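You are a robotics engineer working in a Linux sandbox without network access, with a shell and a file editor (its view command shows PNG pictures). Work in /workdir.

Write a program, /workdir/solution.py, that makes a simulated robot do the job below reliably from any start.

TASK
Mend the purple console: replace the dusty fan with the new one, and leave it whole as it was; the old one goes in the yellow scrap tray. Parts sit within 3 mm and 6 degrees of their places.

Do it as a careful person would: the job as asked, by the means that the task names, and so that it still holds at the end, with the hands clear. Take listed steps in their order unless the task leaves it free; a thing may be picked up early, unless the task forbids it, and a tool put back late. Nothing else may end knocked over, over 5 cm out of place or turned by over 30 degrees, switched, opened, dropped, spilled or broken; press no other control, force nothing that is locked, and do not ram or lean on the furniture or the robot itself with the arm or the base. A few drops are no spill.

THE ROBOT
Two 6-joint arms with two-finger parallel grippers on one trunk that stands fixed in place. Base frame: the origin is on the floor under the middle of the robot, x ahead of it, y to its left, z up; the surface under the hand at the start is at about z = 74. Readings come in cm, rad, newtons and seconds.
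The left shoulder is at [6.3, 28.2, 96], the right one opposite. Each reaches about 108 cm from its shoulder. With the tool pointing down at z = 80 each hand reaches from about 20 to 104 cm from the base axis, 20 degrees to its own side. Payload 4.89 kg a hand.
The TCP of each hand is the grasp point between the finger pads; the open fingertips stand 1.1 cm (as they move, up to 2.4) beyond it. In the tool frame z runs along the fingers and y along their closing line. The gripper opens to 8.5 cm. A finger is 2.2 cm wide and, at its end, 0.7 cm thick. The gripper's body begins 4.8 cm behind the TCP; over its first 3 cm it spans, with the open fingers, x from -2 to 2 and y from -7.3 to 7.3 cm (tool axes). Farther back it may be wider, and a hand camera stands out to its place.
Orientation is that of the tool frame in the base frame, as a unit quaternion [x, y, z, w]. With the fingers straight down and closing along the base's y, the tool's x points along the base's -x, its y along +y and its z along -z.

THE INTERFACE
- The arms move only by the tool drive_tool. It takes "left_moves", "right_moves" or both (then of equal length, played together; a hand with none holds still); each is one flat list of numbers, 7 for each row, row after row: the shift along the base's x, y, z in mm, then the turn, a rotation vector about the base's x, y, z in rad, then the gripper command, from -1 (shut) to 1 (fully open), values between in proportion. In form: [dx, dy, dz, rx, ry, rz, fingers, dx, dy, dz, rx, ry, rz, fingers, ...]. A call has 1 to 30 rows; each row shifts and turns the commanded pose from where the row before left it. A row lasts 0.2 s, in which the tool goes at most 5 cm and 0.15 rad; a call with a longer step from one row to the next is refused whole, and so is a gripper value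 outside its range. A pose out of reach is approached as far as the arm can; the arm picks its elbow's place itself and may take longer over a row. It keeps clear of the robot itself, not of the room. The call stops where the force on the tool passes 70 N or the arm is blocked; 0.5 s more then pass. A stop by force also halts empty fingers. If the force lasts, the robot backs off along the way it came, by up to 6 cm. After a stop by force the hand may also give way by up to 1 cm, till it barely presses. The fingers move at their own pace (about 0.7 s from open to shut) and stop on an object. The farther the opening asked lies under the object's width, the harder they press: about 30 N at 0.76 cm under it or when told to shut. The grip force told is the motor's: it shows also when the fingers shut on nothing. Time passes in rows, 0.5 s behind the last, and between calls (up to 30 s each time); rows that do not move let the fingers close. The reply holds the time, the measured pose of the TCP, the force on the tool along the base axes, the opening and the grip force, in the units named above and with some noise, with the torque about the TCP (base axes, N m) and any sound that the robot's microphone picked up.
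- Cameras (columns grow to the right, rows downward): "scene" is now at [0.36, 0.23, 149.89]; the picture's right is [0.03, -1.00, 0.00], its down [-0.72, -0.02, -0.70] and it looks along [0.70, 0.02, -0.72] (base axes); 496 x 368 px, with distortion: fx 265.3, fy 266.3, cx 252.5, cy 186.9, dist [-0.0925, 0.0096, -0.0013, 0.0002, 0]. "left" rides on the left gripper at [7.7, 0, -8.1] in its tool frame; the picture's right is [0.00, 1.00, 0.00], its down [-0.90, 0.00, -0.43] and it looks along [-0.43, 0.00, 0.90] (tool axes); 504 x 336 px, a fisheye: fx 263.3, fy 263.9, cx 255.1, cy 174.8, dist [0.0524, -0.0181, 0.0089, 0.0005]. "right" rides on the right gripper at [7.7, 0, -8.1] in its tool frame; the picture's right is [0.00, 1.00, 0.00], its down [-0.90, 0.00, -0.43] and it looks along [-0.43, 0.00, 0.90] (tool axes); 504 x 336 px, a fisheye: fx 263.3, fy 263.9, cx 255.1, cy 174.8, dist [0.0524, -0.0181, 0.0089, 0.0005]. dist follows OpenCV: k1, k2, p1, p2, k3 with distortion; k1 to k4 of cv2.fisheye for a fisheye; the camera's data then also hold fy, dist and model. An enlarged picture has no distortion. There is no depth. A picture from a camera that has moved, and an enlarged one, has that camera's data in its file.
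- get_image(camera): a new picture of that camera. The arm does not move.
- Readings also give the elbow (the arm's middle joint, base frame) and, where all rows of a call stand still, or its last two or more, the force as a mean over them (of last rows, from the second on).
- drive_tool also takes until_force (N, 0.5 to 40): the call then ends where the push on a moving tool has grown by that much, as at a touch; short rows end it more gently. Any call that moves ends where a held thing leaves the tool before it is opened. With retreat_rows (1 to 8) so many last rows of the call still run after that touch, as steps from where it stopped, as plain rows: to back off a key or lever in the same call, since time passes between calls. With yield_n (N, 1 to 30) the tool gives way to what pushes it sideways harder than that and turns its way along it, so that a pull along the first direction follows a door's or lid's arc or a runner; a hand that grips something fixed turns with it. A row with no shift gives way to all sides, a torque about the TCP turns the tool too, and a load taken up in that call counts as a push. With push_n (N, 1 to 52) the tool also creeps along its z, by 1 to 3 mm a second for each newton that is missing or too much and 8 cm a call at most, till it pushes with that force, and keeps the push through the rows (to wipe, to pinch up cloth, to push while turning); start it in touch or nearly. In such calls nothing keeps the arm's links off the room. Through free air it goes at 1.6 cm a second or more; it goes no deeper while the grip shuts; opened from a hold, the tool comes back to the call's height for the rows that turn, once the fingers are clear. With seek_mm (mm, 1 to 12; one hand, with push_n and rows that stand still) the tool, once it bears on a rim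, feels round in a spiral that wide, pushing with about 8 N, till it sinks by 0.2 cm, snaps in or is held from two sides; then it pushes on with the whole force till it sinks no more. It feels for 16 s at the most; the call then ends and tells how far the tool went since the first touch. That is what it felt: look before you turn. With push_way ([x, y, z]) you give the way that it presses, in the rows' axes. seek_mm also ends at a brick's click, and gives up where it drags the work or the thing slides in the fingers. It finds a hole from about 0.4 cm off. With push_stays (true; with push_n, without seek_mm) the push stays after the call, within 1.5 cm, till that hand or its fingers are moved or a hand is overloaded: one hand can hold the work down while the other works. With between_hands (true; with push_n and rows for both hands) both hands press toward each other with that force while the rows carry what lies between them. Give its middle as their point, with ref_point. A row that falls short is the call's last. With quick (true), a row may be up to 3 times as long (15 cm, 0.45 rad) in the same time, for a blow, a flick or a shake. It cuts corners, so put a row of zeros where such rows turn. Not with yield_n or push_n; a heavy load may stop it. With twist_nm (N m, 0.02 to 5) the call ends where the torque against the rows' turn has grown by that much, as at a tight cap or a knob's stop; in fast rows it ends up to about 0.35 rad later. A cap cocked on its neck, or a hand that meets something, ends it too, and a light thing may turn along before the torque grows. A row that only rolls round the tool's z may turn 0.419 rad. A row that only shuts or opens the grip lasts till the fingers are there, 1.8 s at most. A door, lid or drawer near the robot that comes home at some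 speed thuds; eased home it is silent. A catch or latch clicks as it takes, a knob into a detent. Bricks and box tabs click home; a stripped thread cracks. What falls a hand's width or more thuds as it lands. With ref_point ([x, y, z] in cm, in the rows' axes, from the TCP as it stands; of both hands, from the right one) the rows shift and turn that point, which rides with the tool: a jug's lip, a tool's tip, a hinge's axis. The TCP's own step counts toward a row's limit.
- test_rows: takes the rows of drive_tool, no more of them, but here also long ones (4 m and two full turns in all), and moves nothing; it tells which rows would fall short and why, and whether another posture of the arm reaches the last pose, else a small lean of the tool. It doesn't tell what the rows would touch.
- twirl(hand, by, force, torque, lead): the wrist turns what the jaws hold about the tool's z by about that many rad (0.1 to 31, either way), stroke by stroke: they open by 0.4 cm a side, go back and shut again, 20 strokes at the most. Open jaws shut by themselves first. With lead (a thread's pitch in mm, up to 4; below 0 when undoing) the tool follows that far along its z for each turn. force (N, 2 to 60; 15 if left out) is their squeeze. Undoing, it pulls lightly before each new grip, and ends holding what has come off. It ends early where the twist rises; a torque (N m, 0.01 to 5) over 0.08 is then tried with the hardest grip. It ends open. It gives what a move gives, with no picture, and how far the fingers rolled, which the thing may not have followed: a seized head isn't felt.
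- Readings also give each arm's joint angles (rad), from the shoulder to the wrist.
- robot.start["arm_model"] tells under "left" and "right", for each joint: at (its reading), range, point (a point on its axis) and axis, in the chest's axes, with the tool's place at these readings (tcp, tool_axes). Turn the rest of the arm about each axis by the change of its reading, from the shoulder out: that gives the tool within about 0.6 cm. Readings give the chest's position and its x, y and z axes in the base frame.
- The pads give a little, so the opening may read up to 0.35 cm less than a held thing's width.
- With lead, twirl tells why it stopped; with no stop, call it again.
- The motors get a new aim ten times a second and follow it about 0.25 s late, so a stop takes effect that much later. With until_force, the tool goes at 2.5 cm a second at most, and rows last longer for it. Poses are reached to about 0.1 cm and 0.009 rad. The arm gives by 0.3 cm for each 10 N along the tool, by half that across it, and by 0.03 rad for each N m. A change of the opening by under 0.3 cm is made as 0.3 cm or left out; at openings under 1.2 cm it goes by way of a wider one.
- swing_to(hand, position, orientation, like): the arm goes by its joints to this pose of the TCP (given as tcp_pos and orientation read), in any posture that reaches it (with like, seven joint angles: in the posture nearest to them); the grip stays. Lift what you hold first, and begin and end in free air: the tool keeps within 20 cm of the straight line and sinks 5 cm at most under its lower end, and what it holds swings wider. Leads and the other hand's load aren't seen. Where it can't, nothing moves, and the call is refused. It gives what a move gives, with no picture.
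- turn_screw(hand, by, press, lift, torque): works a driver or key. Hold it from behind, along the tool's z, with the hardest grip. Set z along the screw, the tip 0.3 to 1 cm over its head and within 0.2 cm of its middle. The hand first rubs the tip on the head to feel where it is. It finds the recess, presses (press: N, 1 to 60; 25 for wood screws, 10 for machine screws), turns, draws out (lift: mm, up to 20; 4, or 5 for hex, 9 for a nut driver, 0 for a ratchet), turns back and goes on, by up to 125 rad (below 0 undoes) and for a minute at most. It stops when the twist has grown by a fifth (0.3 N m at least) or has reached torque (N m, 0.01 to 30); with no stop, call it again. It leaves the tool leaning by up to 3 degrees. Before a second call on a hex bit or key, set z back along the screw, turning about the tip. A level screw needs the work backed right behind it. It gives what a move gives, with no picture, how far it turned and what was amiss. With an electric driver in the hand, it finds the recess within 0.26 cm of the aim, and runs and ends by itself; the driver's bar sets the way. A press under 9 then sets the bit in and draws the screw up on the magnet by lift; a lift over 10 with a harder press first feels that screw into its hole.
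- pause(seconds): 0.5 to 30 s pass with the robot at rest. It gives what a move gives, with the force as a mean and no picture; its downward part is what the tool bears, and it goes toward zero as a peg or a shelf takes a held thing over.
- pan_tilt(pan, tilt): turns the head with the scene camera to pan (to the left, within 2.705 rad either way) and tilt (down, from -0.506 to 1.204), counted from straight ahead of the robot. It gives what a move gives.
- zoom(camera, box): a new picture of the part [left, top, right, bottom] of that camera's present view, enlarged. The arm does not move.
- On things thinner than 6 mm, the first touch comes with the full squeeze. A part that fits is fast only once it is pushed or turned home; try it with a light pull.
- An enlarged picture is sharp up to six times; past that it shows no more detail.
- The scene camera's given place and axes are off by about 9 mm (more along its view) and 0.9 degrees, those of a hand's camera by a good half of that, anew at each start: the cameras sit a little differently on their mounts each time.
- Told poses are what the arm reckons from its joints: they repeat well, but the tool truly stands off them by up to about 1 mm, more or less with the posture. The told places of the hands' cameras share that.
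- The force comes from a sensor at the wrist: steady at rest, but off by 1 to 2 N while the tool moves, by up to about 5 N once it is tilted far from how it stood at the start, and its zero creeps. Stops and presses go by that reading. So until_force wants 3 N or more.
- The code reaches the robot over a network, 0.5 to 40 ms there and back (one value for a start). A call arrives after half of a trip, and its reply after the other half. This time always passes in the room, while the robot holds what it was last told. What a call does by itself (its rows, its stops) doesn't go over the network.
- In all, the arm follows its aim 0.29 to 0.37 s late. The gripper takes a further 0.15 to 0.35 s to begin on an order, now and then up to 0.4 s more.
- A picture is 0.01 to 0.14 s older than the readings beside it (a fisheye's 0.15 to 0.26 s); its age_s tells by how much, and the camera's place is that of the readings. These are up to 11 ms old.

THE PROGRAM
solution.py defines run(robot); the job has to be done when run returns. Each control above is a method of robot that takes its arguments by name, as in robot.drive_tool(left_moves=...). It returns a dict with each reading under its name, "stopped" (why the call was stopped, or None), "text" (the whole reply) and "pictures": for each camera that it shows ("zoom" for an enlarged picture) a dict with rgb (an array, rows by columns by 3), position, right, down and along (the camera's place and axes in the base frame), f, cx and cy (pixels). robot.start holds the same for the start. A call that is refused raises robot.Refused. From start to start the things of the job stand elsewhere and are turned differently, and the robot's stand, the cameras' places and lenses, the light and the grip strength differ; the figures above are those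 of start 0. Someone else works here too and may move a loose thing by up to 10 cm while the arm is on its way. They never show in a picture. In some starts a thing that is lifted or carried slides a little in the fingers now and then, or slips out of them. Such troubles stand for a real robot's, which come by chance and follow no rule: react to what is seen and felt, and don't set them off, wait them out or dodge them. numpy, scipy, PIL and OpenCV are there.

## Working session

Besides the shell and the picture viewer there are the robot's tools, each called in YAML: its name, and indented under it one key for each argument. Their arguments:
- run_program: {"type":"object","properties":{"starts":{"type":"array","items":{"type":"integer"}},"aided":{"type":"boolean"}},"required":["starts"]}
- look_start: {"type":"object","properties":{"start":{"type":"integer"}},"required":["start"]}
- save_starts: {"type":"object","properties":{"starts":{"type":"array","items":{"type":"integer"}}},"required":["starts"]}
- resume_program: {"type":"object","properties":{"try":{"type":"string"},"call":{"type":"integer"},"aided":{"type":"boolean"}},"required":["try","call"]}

Start 0 reads:
time_s: 0.0
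left_tcp_pos: [60.4, 29.8, 107.54]
left_orientation: [0.0, 1.0, 0.0, 0.0]
left_ft_force: [0.0, 0.0, 0.0]
left_wrist_torque: [0.0, 0.0, 0.0]
left_finger_gap: 8.53
left_gripper_force: 0.1
left_joint angles: [-0.023, 0.129, 0.0, 1.607, 1.737, 1.571, -0.023]
left_elbow: [11.51, 41.4, 138.1]
right_tcp_pos: [57.78, -16.47, 105.39]
right_orientation: [0.0, 1.0, 0.0, 0.0]
right_ft_force: [0.0, 0.0, 0.0]
right_wrist_torque: [0.0, 0.0, 0.0]
right_finger_gap: 8.53
right_gripper_force: 0.1
right_joint angles: [0.223, 0.185, 0.0, 1.597, 1.782, 1.571, 0.223]
right_elbow: [13.4, -39.61, 137.8]
chest position: [-0.01, 0.01, 96.0]
chest axes: [[1.0, 0.0, 0.0], [0.0, 1.0, 0.0], [0.0, 0.0, 1.0]]
head pan, tilt: [0.026, 0.798]
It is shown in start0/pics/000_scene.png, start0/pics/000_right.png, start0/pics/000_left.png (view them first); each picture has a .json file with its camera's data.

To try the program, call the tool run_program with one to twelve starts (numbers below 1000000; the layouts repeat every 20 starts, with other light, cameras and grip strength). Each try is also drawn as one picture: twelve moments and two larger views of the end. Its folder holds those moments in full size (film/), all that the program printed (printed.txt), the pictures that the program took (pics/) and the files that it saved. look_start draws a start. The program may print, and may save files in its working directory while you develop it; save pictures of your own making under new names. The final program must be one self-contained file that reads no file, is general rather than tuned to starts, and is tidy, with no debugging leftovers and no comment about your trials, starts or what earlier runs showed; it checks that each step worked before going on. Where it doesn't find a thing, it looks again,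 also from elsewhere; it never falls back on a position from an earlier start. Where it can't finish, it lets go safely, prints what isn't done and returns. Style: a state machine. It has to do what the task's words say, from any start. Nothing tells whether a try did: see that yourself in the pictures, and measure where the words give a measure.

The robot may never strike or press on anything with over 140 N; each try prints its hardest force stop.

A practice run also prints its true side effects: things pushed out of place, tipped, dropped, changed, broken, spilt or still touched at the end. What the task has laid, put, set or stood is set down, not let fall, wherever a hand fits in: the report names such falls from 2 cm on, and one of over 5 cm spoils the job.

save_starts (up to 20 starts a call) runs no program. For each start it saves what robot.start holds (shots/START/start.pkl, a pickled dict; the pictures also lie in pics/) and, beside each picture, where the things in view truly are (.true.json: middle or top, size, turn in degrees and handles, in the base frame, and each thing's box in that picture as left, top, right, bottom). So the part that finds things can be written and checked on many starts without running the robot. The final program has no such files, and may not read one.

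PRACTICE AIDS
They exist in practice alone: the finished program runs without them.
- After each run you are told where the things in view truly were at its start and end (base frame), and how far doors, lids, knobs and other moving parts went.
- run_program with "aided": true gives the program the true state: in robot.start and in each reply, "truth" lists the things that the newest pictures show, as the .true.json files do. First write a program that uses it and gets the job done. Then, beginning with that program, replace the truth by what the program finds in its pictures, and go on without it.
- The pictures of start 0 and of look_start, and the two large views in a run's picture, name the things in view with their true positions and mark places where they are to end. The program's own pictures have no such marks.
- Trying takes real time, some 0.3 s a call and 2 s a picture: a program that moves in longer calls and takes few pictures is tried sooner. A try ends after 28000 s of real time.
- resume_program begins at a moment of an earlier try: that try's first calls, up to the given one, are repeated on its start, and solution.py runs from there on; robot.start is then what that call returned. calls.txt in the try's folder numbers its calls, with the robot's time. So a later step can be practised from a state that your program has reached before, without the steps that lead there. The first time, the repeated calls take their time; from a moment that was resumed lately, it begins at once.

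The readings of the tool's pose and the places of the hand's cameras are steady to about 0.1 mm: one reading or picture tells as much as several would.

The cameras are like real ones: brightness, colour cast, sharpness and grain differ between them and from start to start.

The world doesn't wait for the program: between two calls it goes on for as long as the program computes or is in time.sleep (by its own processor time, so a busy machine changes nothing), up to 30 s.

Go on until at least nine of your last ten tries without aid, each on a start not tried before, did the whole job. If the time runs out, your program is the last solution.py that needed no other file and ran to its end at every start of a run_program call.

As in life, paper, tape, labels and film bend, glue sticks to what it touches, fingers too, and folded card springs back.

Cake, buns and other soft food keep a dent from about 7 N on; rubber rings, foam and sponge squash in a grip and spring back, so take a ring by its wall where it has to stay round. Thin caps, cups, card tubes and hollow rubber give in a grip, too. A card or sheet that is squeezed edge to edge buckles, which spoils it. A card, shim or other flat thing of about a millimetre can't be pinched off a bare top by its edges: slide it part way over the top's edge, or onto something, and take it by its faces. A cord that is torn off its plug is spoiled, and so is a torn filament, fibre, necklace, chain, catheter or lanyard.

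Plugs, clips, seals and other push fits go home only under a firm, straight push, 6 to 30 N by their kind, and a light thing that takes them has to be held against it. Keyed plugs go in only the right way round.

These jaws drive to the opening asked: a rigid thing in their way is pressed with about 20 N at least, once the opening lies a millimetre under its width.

```bash
cd /workdir; ls -laR . | head -50; cat start0/pics/*.json; nproc; free -g; python3 -c "import cv2, scipy, numpy; print(cv2.__version__, scipy.__version__, numpy.__version__)"; pip list 2>/dev/null
```

```text
.:
total 16
drwxr-xr-x  4 agent agent 4096 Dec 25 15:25 .
drwxr-xr-x 22 root  root  4096 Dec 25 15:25 ..
drwxr-xr-x  2 agent agent 4096 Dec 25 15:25 pics
drwxr-xr-x  3 agent agent 4096 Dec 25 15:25 start0

./pics:
total 8
drwxr-xr-x 2 agent agent 4096 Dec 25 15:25 .
drwxr-xr-x 4 agent agent 4096 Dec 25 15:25 ..

./start0:
total 12
drwxr-xr-x 3 agent agent 4096 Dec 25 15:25 .
drwxr-xr-x 4 agent agent 4096 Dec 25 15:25 ..
drwxr-xr-x 2 agent agent 4096 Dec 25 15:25 pics

./start0/pics:
total 776
drwxr-xr-x 2 agent agent   4096 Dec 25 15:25 .
drwxr-xr-x 3 agent agent   4096 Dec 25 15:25 ..
-rw-r--r-- 1 agent agent    270 Jan  1  1970 000_left.json
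-rw-r--r-- 1 agent agent 248328 Jan  1  1970 000_left.png
-rw-r--r-- 1 agent agent    267 Jan  1  1970 000_right.json
-rw-r--r-- 1 agent agent 236585 Jan  1  1970 000_right.png
-rw-r--r-- 1 agent agent    273 Jan  1  1970 000_scene.json
-rw-r--r-- 1 agent agent 285128 Jan  1  1970 000_scene.png
{"position": [52.72, 29.81, 115.69], "right": [-0.0034, 1.0, -0.0008], "down": [0.9028, 0.0034, 0.4301], "along": [0.4301, 0.0007, -0.9028], "f": 263.3, "cx": 255.1, "cy": 174.8, "fy": 263.9, "dist": [0.0524, -0.0181, 0.0089, 0.0005], "model": "fisheye", "age_s": 0.238}{"position": [50.08, -16.37, 113.59], "right": [-0.0029, 1.0, -0.0006], "down": [0.9028, 0.0028, 0.43], "along": [0.43, 0.0007, -0.9028], "f": 263.3, "cx": 255.1, "cy": 174.8, "fy": 263.9, "dist": [0.0524, -0.0181, 0.0089, 0.0005], "model": "fisheye", "age_s": 0.234}{"position": [0.36, 0.23, 149.89], "right": [0.0259, -0.9997, 0.0], "down": [-0.7153, -0.0186, -0.6986], "along": [0.6984, 0.0181, -0.7155], "f": 265.3, "cx": 252.5, "cy": 186.9, "fy": 266.3, "dist": [-0.0925, 0.0096, -0.0013, 0.0002, 0], "model": "radial", "age_s": 0.101}2
               total        used        free      shared  buff/cache   available
Mem:               3           0           3           0           0           3
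Swap:              0           0           0
4.12.0 1.16.1 2.3.5
```

View /workdir/start0/pics/000_scene.png

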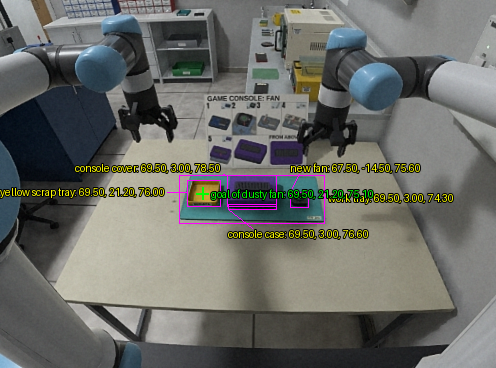

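View /workdir/start0/pics/000_right.png

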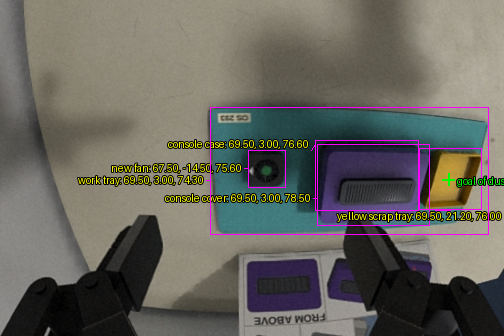

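View /workdir/start0/pics/000_left.png

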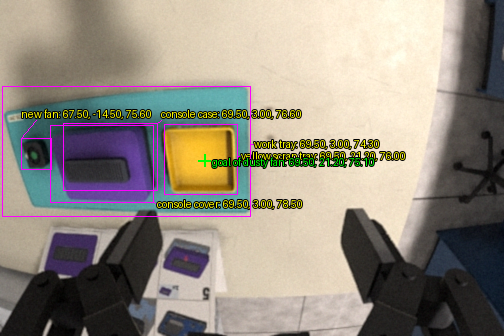

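save_starts:
  starts: [0,1,2,3,4,5,6,7,8,9,10,11,12,13,14,15,16,17,18,19]

```text
shots/0: start.pkl, pics/000_scene.true.json, pics/000_right.true.json, pics/000_left.true.json
shots/1: start.pkl, pics/000_scene.true.json, pics/000_right.true.json, pics/000_left.true.json
shots/2: start.pkl, pics/000_scene.true.json, pics/000_right.true.json, pics/000_left.true.json
shots/3: start.pkl, pics/000_scene.true.json, pics/000_right.true.json, pics/000_left.true.json
shots/4: start.pkl, pics/000_scene.true.json, pics/000_right.true.json, pics/000_left.true.json
shots/5: start.pkl, pics/000_scene.true.json, pics/000_right.true.json, pics/000_left.true.json
shots/6: start.pkl, pics/000_scene.true.json, pics/000_right.true.json, pics/000_left.true.json
shots/7: start.pkl, pics/000_scene.true.json, pics/000_right.true.json, pics/000_left.true.json
shots/8: start.pkl, pics/000_scene.true.json, pics/000_right.true.json, pics/000_left.true.json
shots/9: start.pkl, pics/000_scene.true.json, pics/000_right.true.json, pics/000_left.true.json
shots/10: start.pkl, pics/000_scene.true.json, pics/000_right.true.json, pics/000_left.true.json
shots/11: start.pkl, pics/000_scene.true.json, pics/000_right.true.json, pics/000_left.true.json
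shots/12: start.pkl, pics/000_scene.true.json, pics/000_right.true.json, pics/000_left.true.json
shots/13: start.pkl, pics/000_scene.true.json, pics/000_right.true.json, pics/000_left.true.json
shots/14: start.pkl, pics/000_scene.true.json, pics/000_right.true.json, pics/000_left.true.json
shots/15: start.pkl, pics/000_scene.true.json, pics/000_right.true.json, pics/000_left.true.json
shots/16: start.pkl, pics/000_scene.true.json, pics/000_right.true.json, pics/000_left.true.json
shots/17: start.pkl, pics/000_scene.true.json, pics/000_right.true.json, pics/000_left.true.json
shots/18: start.pkl, pics/000_scene.true.json, pics/000_right.true.json, pics/000_left.true.json
shots/19: start.pkl, pics/000_scene.true.json, pics/000_right.true.json, pics/000_left.true.json
```

```bash
cd /workdir; cat > solution.py <<'EOF'
import numpy as np, pickle
from PIL import Image
def run(robot):
    s = robot.start
    for k,v in s.items():
        if k not in ('pictures',): print(k, v)
    for k,v in s['pictures'].items():
        print(k, {a:b for a,b in v.items() if a!='rgb'})
    r = robot.zoom(camera='scene', box=[195,85,320,178])
    print(r['text'])
    print({a:b for a,b in r['pictures']['zoom'].items() if a!='rgb'}, r['pictures']['zoom']['rgb'].shape)
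    r = robot.zoom(camera='scene', box=[200,90,262,136])
    r = robot.zoom(camera='scene', box=[250,90,312,136])
    r = robot.zoom(camera='scene', box=[200,128,262,174])
    r = robot.zoom(camera='scene', box=[250,128,312,174])
    r = robot.zoom(camera='scene', box=[175,140,335,240])
    r = robot.zoom(camera='right', box=[235,135,315,205])
    r = robot.zoom(camera='right', box=[305,130,445,235])
EOF
```

```text
(no output)
```

run_program:
  starts: [0]
  aided: true

```text
start 0: the program ran to its end; ended at 0 s after 8 calls; force stops 0; side effects: none; picture: runs/002_start0/film.png
truly, at the start (base frame, cm): new fan middle [67.5, -14.5, 75.6], turned -90.0 degrees; console cover middle [69.5, 3.0, 78.5], turned -90.0 degrees; scrap top [69.5, 21.2, 75.1], turned -90.0 degrees; yellow scrap tray middle [69.5, 21.2, 76.0], turned -90.0 degrees; console case middle [69.5, 3.0, 76.6], turned -90.0 degrees; work tray middle [69.5, 3.0, 74.3], turned -90.0 degrees
truly, at the end (base frame, cm): new fan middle [67.5, -14.5, 75.6], turned -90.0 degrees; console cover middle [69.5, 3.0, 78.5], turned -90.0 degrees; scrap top [69.5, 21.2, 75.1], turned -90.0 degrees; yellow scrap tray middle [69.5, 21.2, 76.0], turned -90.0 degrees; console case middle [69.5, 3.0, 76.6], turned -90.0 degrees; work tray middle [69.5, 3.0, 74.3], turned -90.0 degrees
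8.2, 0.0], [6.31, 28.2, 0.0], [11.47, 41.42, 42.15], [50.13, 42.28, 35.73], [50.41, 29.58, 35.73], [60.41, 29.8, 25.73]], 'axis': [[0.0, 0.0, -1.0], [-0.0222, 0.9998, 0.0], [0.0, 0.0, 0.0], [-0.0222, 0.9998, 0.0], [0.0222, -0.9998, 0.0], [0.9998, 0.0222, 0.0006], [-0.0006, 0.0005, 1.0]], 'slides': [False, False, False, False, False, False, False], 'tcp': [60.42, 29.79, 11.53], 'tool_axes': [[-1.0, -0.0003, -0.0006], [-0.0003, 1.0, -0.0005], [0.0006, -0.0005, -1.0]]}, 'right': {'at': [0.22393, 0.18466, 0.0, 1.59645, 1.78128, 1.57097, 0.22393], 'range': [[-2.96706, 2.96706], [-1.65806, 1.95477], [0.0, 0.0], [0.03491, 2.86234], [-1.15192, 4.76475], [-2.96706, 2.96706], [-3.05433, 3.05433]], 'point': [[6.0, -42.0, 0.0], [2.94, -28.54, 0.0], [2.94, -28.54, 0.0], [13.45, -39.59, 41.78], [50.83, -31.08, 33.6], [48.01, -18.69, 33.6], [57.77, -16.47, 23.6]], 'axis': [[0.0, 0.0, 1.0], [-0.222, 0.9751, 0.0], [0.0, 0.0, 0.0], [-0.222, 0.9751, 0.0], [0.222, -0.9751, 0.0], [-0.9751, -0.222, -0.0003], [0.0003, -0.0001, -1.0]], 'slides': [False, False, False, False, False, False, False], 'tcp': [57.77, -16.47, 9.4], 'tool_axes': [[-1.0, 0.0, -0.0003], [0.0, 1.0, -0.0001], [0.0003, -0.0001, -1.0]]}}
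scene {'position': array([  0.36,   0.23, 149.89]), 'right': array([ 0.0259, -0.9997,  0.    ]), 'down': array([-0.7153, -0.0186, -0.6986]), 'along': array([ 0.6984,  0.0181, -0.7155]), 'f': 265.3, 'cx': 252.5, 'cy': 186.9, 'fy': 266.3, 'dist': array([-0.0925,  0.0096, -0.0013,  0.0002,  0.    ]), 'model': 'radial', 'age_s': 0.101}
right {'position': array([ 50.08, -16.37, 113.59]), 'right': array([-2.9e-03,  1.0e+00, -6.0e-04]), 'down': array([0.9028, 0.0028, 0.43  ]), 'along': array([ 4.300e-01,  7.000e-04, -9.028e-01]), 'f': 263.3, 'cx': 255.1, 'cy': 174.8, 'fy': 263.9, 'dist': array([ 0.0524, -0.0181,  0.0089,  0.0005]), 'model': 'fisheye', 'age_s': 0.234}
left {'position': array([ 52.72,  29.81, 115.69]), 'right': array([-3.4e-03,  1.0e+00, -8.0e-04]), 'down': array([0.9028, 0.0034, 0.4301]), 'along': array([ 4.301e-01,  7.000e-04, -9.028e-01]), 'f': 263.3, 'cx': 255.1, 'cy': 174.8, 'fy': 263.9, 'dist': array([ 0.0524, -0.0181,  0.0089,  0.0005]), 'model': 'fisheye', 'age_s': 0.238}
3.90 times; it has an f, cx and cy of its own
{'position': array([  0.36,   0.23, 149.89]), 'right': array([ 0.0259, -0.9997,  0.    ]), 'down': array([-0.7153, -0.0186, -0.6986]), 'along': array([ 0.6984,  0.0181, -0.7155]), 'f': 1033.6, 'cx': 228.0, 'cy': 403.0, 'age_s': 0.118} (369, 496, 3)
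```

```bash
cd /workdir; ls -R runs/002_start0; cat runs/002_start0/printed.txt | cut -c1-1500; cat runs/002_start0/calls.txt; cat shots/0/pics/000_scene.true.json
```

```text
runs/002_start0:
calls.txt
film
film.png
pics
printed.txt
solution.py

runs/002_start0/film:
00_0s.png
01_0s.png
02_0s.png
03_0s.png
04_0s.png
05_0s.png
06_0s.png
07_0s.png
08_0s.png
09_0s.png
10_0s.png
11_0s.png

runs/002_start0/pics:
000_left.json
000_left.png
000_right.json
000_right.png
000_scene.json
000_scene.png
001_zoom.json
001_zoom.png
002_zoom.json
002_zoom.png
003_zoom.json
003_zoom.png
004_zoom.json
004_zoom.png
005_zoom.json
005_zoom.png
006_zoom.json
006_zoom.png
007_zoom.json
007_zoom.png
008_zoom.json
008_zoom.png
stopped None
text time_s: 0.0
left_tcp_pos: [60.4, 29.8, 107.54]
left_orientation: [0.0, 1.0, 0.0, 0.0]
left_ft_force: [0.0, 0.0, 0.0]
left_wrist_torque: [0.0, 0.0, 0.0]
left_finger_gap: 8.53
left_gripper_force: 0.1
left_joint angles: [-0.023, 0.129, 0.0, 1.607, 1.737, 1.571, -0.023]
left_elbow: [11.51, 41.4, 138.1]
right_tcp_pos: [57.78, -16.47, 105.39]
right_orientation: [0.0, 1.0, 0.0, 0.0]
right_ft_force: [0.0, 0.0, 0.0]
right_wrist_torque: [0.0, 0.0, 0.0]
right_finger_gap: 8.53
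right_gripper_force: 0.1
right_joint angles: [0.223, 0.185, 0.0, 1.597, 1.782, 1.571, 0.223]
right_elbow: [13.4, -39.61, 137.8]
chest position: [-0.01, 0.01, 96.0]
chest axes: [[1.0, 0.0, 0.0], [0.0, 1.0, 0.0], [0.0, 0.0, 1.0]]
head pan, tilt: [0.026, 0.798]
time_s 0.0
left_tcp_pos [60.4, 29.8, 107.54]
left_orientation [0.0, 1.0, 0.0, 0.0]
left_ft_force [0.0, 0.0, 0.0]
left_wrist_torque [0.0, 0.0, 0.0]
left_finger_gap 8.53
left_gripper_force 0.1
left_joint angles [-0.023, 0.129, 0.0, 1.607, 1.737, 1.571, -0.023]
left_elbow [11.51, 41.4, 138.1]
right_tcp_pos [57.78, -16.47, 105.39]
right_orientation [0.0, 1.0, 0.0, 0.0]
right_ft_force [0.0, 0.0, 0.0]
right_wrist_torque [0.0, 0.0, 0.0]
right_finger_gap 8.53
right_gripper_force 0.1
right_joint angles [0.223, 0.185, 0.0, 1.597, 1.782, 1.571, 0.223]
right_elbow [13.4, -39.61, 137.8]
chest position [-0.01, 0.01, 96.0]
chest axes [[1.0, 0.0, 0.0], [0.0, 1.0, 0.0], [0.0, 0.0, 1.0]]
head pan, tilt [0.026, 0.798]
truth [{'name': 'new fan', 'centre': [67.5, -14.5, 75.6], 'size': [5.6, 5.6, 1.8], 'yaw': -90.0, 'tilt': 0, 'foot_top_z': [74.7, 76.5]}, {'name': 'console cover', 'centre': [69.5, 3.0, 78.5], 'size': [17.6, 12.6, 3.9], 'yaw': -90.0, 'tilt': 0, 'foot_top_z': [76.5, 80.4]}, {'name': 'scrap', 'top': [69.5, 21.2, 75.1], 'size': [10.0, 10.0], 'yaw': -90.0}, {'name': 'yellow scrap tray', 'centre': [69.5, 21.2, 76.0], 'size': [11.2, 11.2, 2.6], 'yaw': -90.0, 'tilt': 0, 'foot_top_z': [74.7, 77.3]}, {'name': 'console case', 'centre': [69.5, 3.0, 76.6], 'size': [17.6, 12.6, 3.9], 'yaw': -90.0, 'tilt': 0, 'foot_top_z': [74.7, 78.6]}, {'name': 'work tray', 'centre': [69.5, 3.0, 74.3], 'size': [52.0, 23.0, 0.7], 'yaw': -90.0, 'tilt': 0, 'foot_top_z': [74.0, 74.7]}]
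arm_model {'left': {'at': [-0.02217, 0.12863, 0.0, 1.60675, 1.73608, 1.57027, -0.02182], 'range': [[-2.96706, 2.96706], [-1.65806, 1.95477], [0.0, 0.0], [0.03491, 2.86234], [-1.15192, 4.76475], [-2.96706, 2.96706], [-3.05433, 3.05433]], 'point': [[6.0, 42.0, 0.0], [6.31, 28.2, 0.0], [6.31, 28.2, 0.0], [11.47, 41.42, 42.15], [50.13, 42.28, 35.73], [50.41, 29.58, 35.73], [60.41, 29.8, 25.73]], 'axis': [[0.0, 0.0, -1.0], [-0.0222, 0.9998, 0.0], [0.0, 0.0, 0.0], [-0.0222, 0.9998, 0.0], [0.0222, -0.9998, 0.0], [0.9998, 0.0222, 0.0006], [-0.0006, 0.0005, 1.0]], 'slides': [False, False, False, False, False, False, False], 'tcp': [60.42, 29.79, 11.53], 'tool_axes': [[-1.0, -0.0003, -0.0006], [-0.0003, 1.0, -0.0005], [0.0006, -0.0005, -1.0]]}, 'right': {'at': [0.22393, 0.18466, 0.0, 1.59645, 1.78128, 1.57097, 0.22393], 'range': [[-2.96706, 2.96706], [-1.65806, 1.95477], [0.0, 0.0], [0.03491, 2.86234], [-1.15192, 4.76475], [-2.96706, 2.96706], [-3.05433, 3.05433]], 'point': [[6.0, -42.0, 0.0], [2.94, -28.54, 0.0], [2.94, -28.54, 0.0], [13.45, -39.59, 41.78], [50.83, -31.08, 33.6], [48.01, -18.69, 33.6], [57.77, -16.47, 23.6]], 'axis': [[0.0, 0.0, 1.0], [-0.222, 0.9751, 0.0], [0.0, 0.0, 0.0], [-0.222, 0.9751, 0.0], [0.222, -0.9751, 0.0], [-0.9751, -0.222, -0.0003], [0.0003, -0.0001, -1.0]], 'slides': [False, False, False, False, False, False, False], 'tcp': [57.77, -16.47, 9.4], 'tool_axes': [[-1.0, 0.0, -0.0003], [0.0, 1.0, -0.0001], [0.0003, -0.0001, -1.0]]}}
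scene {'position': array([  0.36,   0.23, 149.89]), 'right': array([ 0.0259, -0.9997,  0.    ]), 'down': array([-0.7153, -0.0186, -0.6986]), 'along': array([ 0.6984,  0.0181, -0.7155]), 'f': 265.3, 'cx': 252.5, 'cy': 186.9, 'fy': 266.3, 'dist': array([-0.0925,  0.0096, -0.0013,  0.0002,  0.    ]), 'model': 'radial', 'age_s': 0.101}
right {'position': array([ 50.08, -16.37, 113.59]), 'right': array([-2.9e-03,  1.0e+00, -6.0e-04]), 'down': array([0.9028, 0.0028, 0.43  ]), 'along': array([ 4.300e-01,  7.000e-04, -9.028e-01]), 'f': 263.3, 'cx': 255.1, 'cy': 174.8, 'fy': 263.9, 'dist': array([ 0.0524, -0.0181,  0.0089,  0.0005]), 'model': 'fisheye', 'age_s': 0.234}
left {'position': array([ 52.72,  29.81, 115.69]), 'right': array([-3.4e-03,  1.0e+00, -8.0e-04]), 'down': array([0.9028, 0.0034, 0.4301]), 'along': array([ 4.301e-01,  7.000e-04, -9.028e-01]), 'f': 263.3, 'cx': 255.1, 'cy': 174.8, 'fy': 263.9, 'dist': array([ 0.0524, -0.0181,  0.0089,  0.0005]), 'model': 'fisheye', 'age_s': 0.238}
3.90 times; it has an f, cx and cy of its own
{'position': array([  0.36,   0.23, 149.89]), 'right': array([ 0.0259, -0.9997,  0.    ]), 'down': array([-0.7153, -0.0186, -0.6986]), 'along': array([ 0.6984,  0.0181, -0.7155]), 'f': 1033.6, 'cx': 228.0, 'cy': 403.0, 'age_s': 0.118} (369, 496, 3)
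1 0.1 s zoom
2 0.1 s zoom
3 0.2 s zoom
4 0.2 s zoom
5 0.2 s zoom
6 0.3 s zoom
7 0.3 s zoom
8 0.4 s zoom
{"time_s": 0.0, "things": [{"name": "new fan", "centre": [67.5, -14.5, 75.6], "size": [5.6, 5.6, 1.8], "yaw": -90.0, "tilt": 0, "foot_top_z": [74.7, 76.5], "box": [290, 192, 308, 207]}, {"name": "console cover", "centre": [69.5, 3.0, 78.5], "size": [17.6, 12.6, 3.9], "yaw": -90.0, "tilt": 0, "foot_top_z": [76.5, 80.4], "box": [227, 175, 276, 206]}, {"name": "scrap", "top": [69.5, 21.2, 75.1], "size": [10.0, 10.0], "yaw": -90.0}, {"name": "yellow scrap tray", "centre": [69.5, 21.2, 76.0], "size": [11.2, 11.2, 2.6], "yaw": -90.0, "tilt": 0, "foot_top_z": [74.7, 77.3], "box": [187, 180, 220, 206]}, {"name": "console case", "centre": [69.5, 3.0, 76.6], "size": [17.6, 12.6, 3.9], "yaw": -90.0, "tilt": 0, "foot_top_z": [74.7, 78.6], "box": [228, 204, 276, 209]}, {"name": "work tray", "centre": [69.5, 3.0, 74.3], "size": [52.0, 23.0, 0.7], "yaw": -90.0, "tilt": 0, "foot_top_z": [74.0, 74.7], "box": [179, 175, 324, 223]}]}
```

View /workdir/runs/002_start0/film.png

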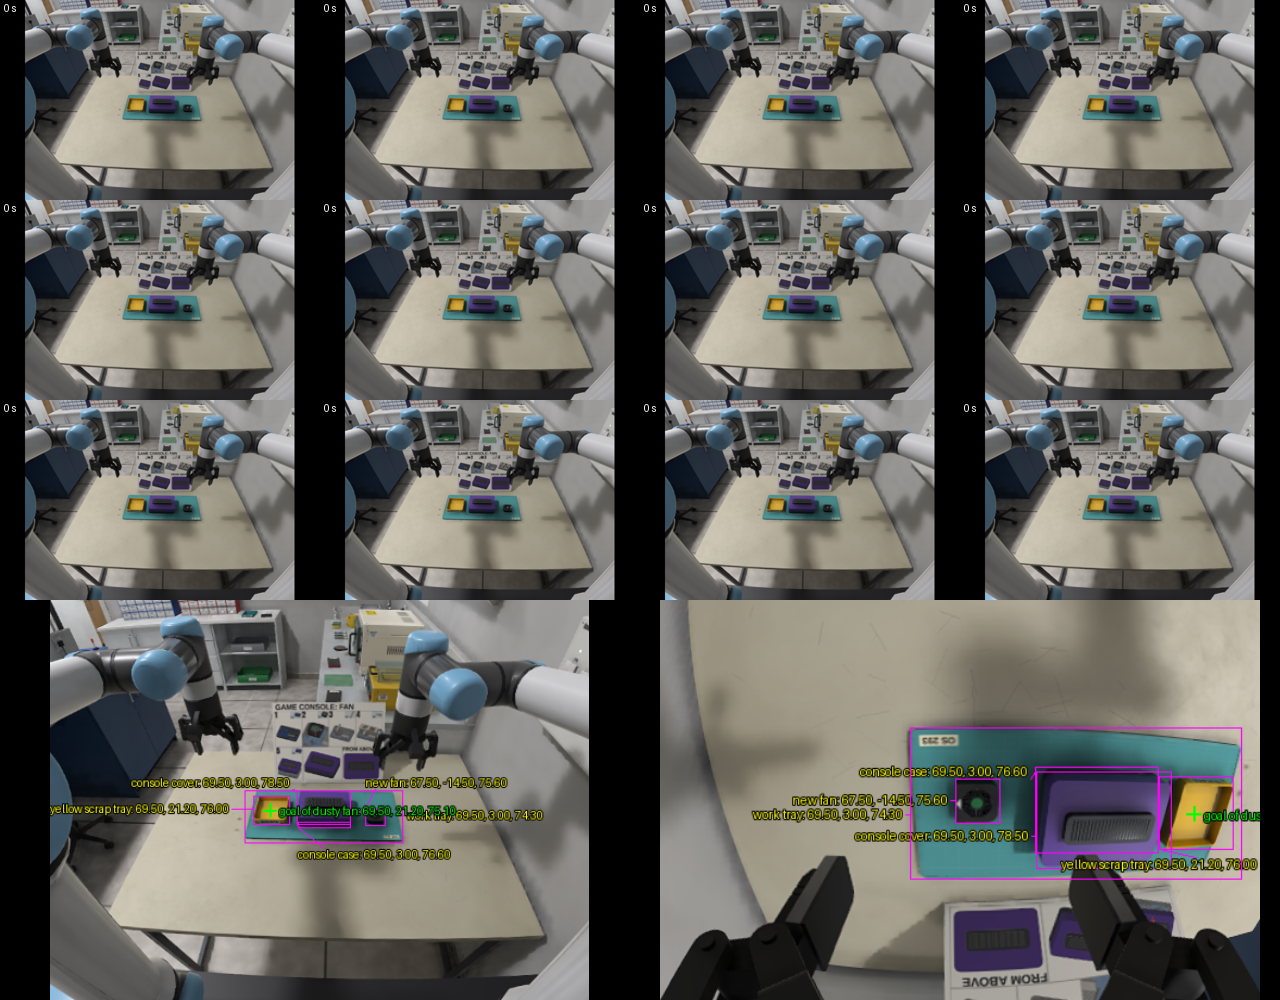

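```bash
cd /workdir; mkdir -p tools view; cat > tools/mont.py <<'EOF'
import sys
from PIL import Image, ImageDraw
def mont(files, out, cols=2, scale=1.0, label=True):
    ims=[Image.open(f).convert('RGB') if isinstance(f,str) else Image.fromarray(f) for f in files]
    ims=[i.resize((int(i.width*scale),int(i.height*scale)),Image.LANCZOS) for i in ims]
    w=max(i.width for i in ims); h=max(i.height for i in ims)
    rows=(len(ims)+cols-1)//cols
    M=Image.new('RGB',(w*cols,h*rows))
    for k,i in enumerate(ims):
        M.paste(i,((k%cols)*w,(k//cols)*h))
        if label:
            t = files[k].replace('runs/','').replace('pics/','')[-32:] if isinstance(files[k],str) else str(k)
            ImageDraw.Draw(M).text(((k%cols)*w+3,(k//cols)*h+3),t,fill=(255,0,0))
    M.save(out)
if __name__=='__main__':
    mont(sys.argv[4:],sys.argv[1],int(sys.argv[2]),float(sys.argv[3]))
EOF
python3 tools/mont.py view/a.png 2 1.3 runs/002_start0/pics/00[2-5]_zoom.png; python3 tools/mont.py view/b.png 2 1.3 runs/002_start0/pics/00[1678]_zoom.png
```

```text
(no output)
```

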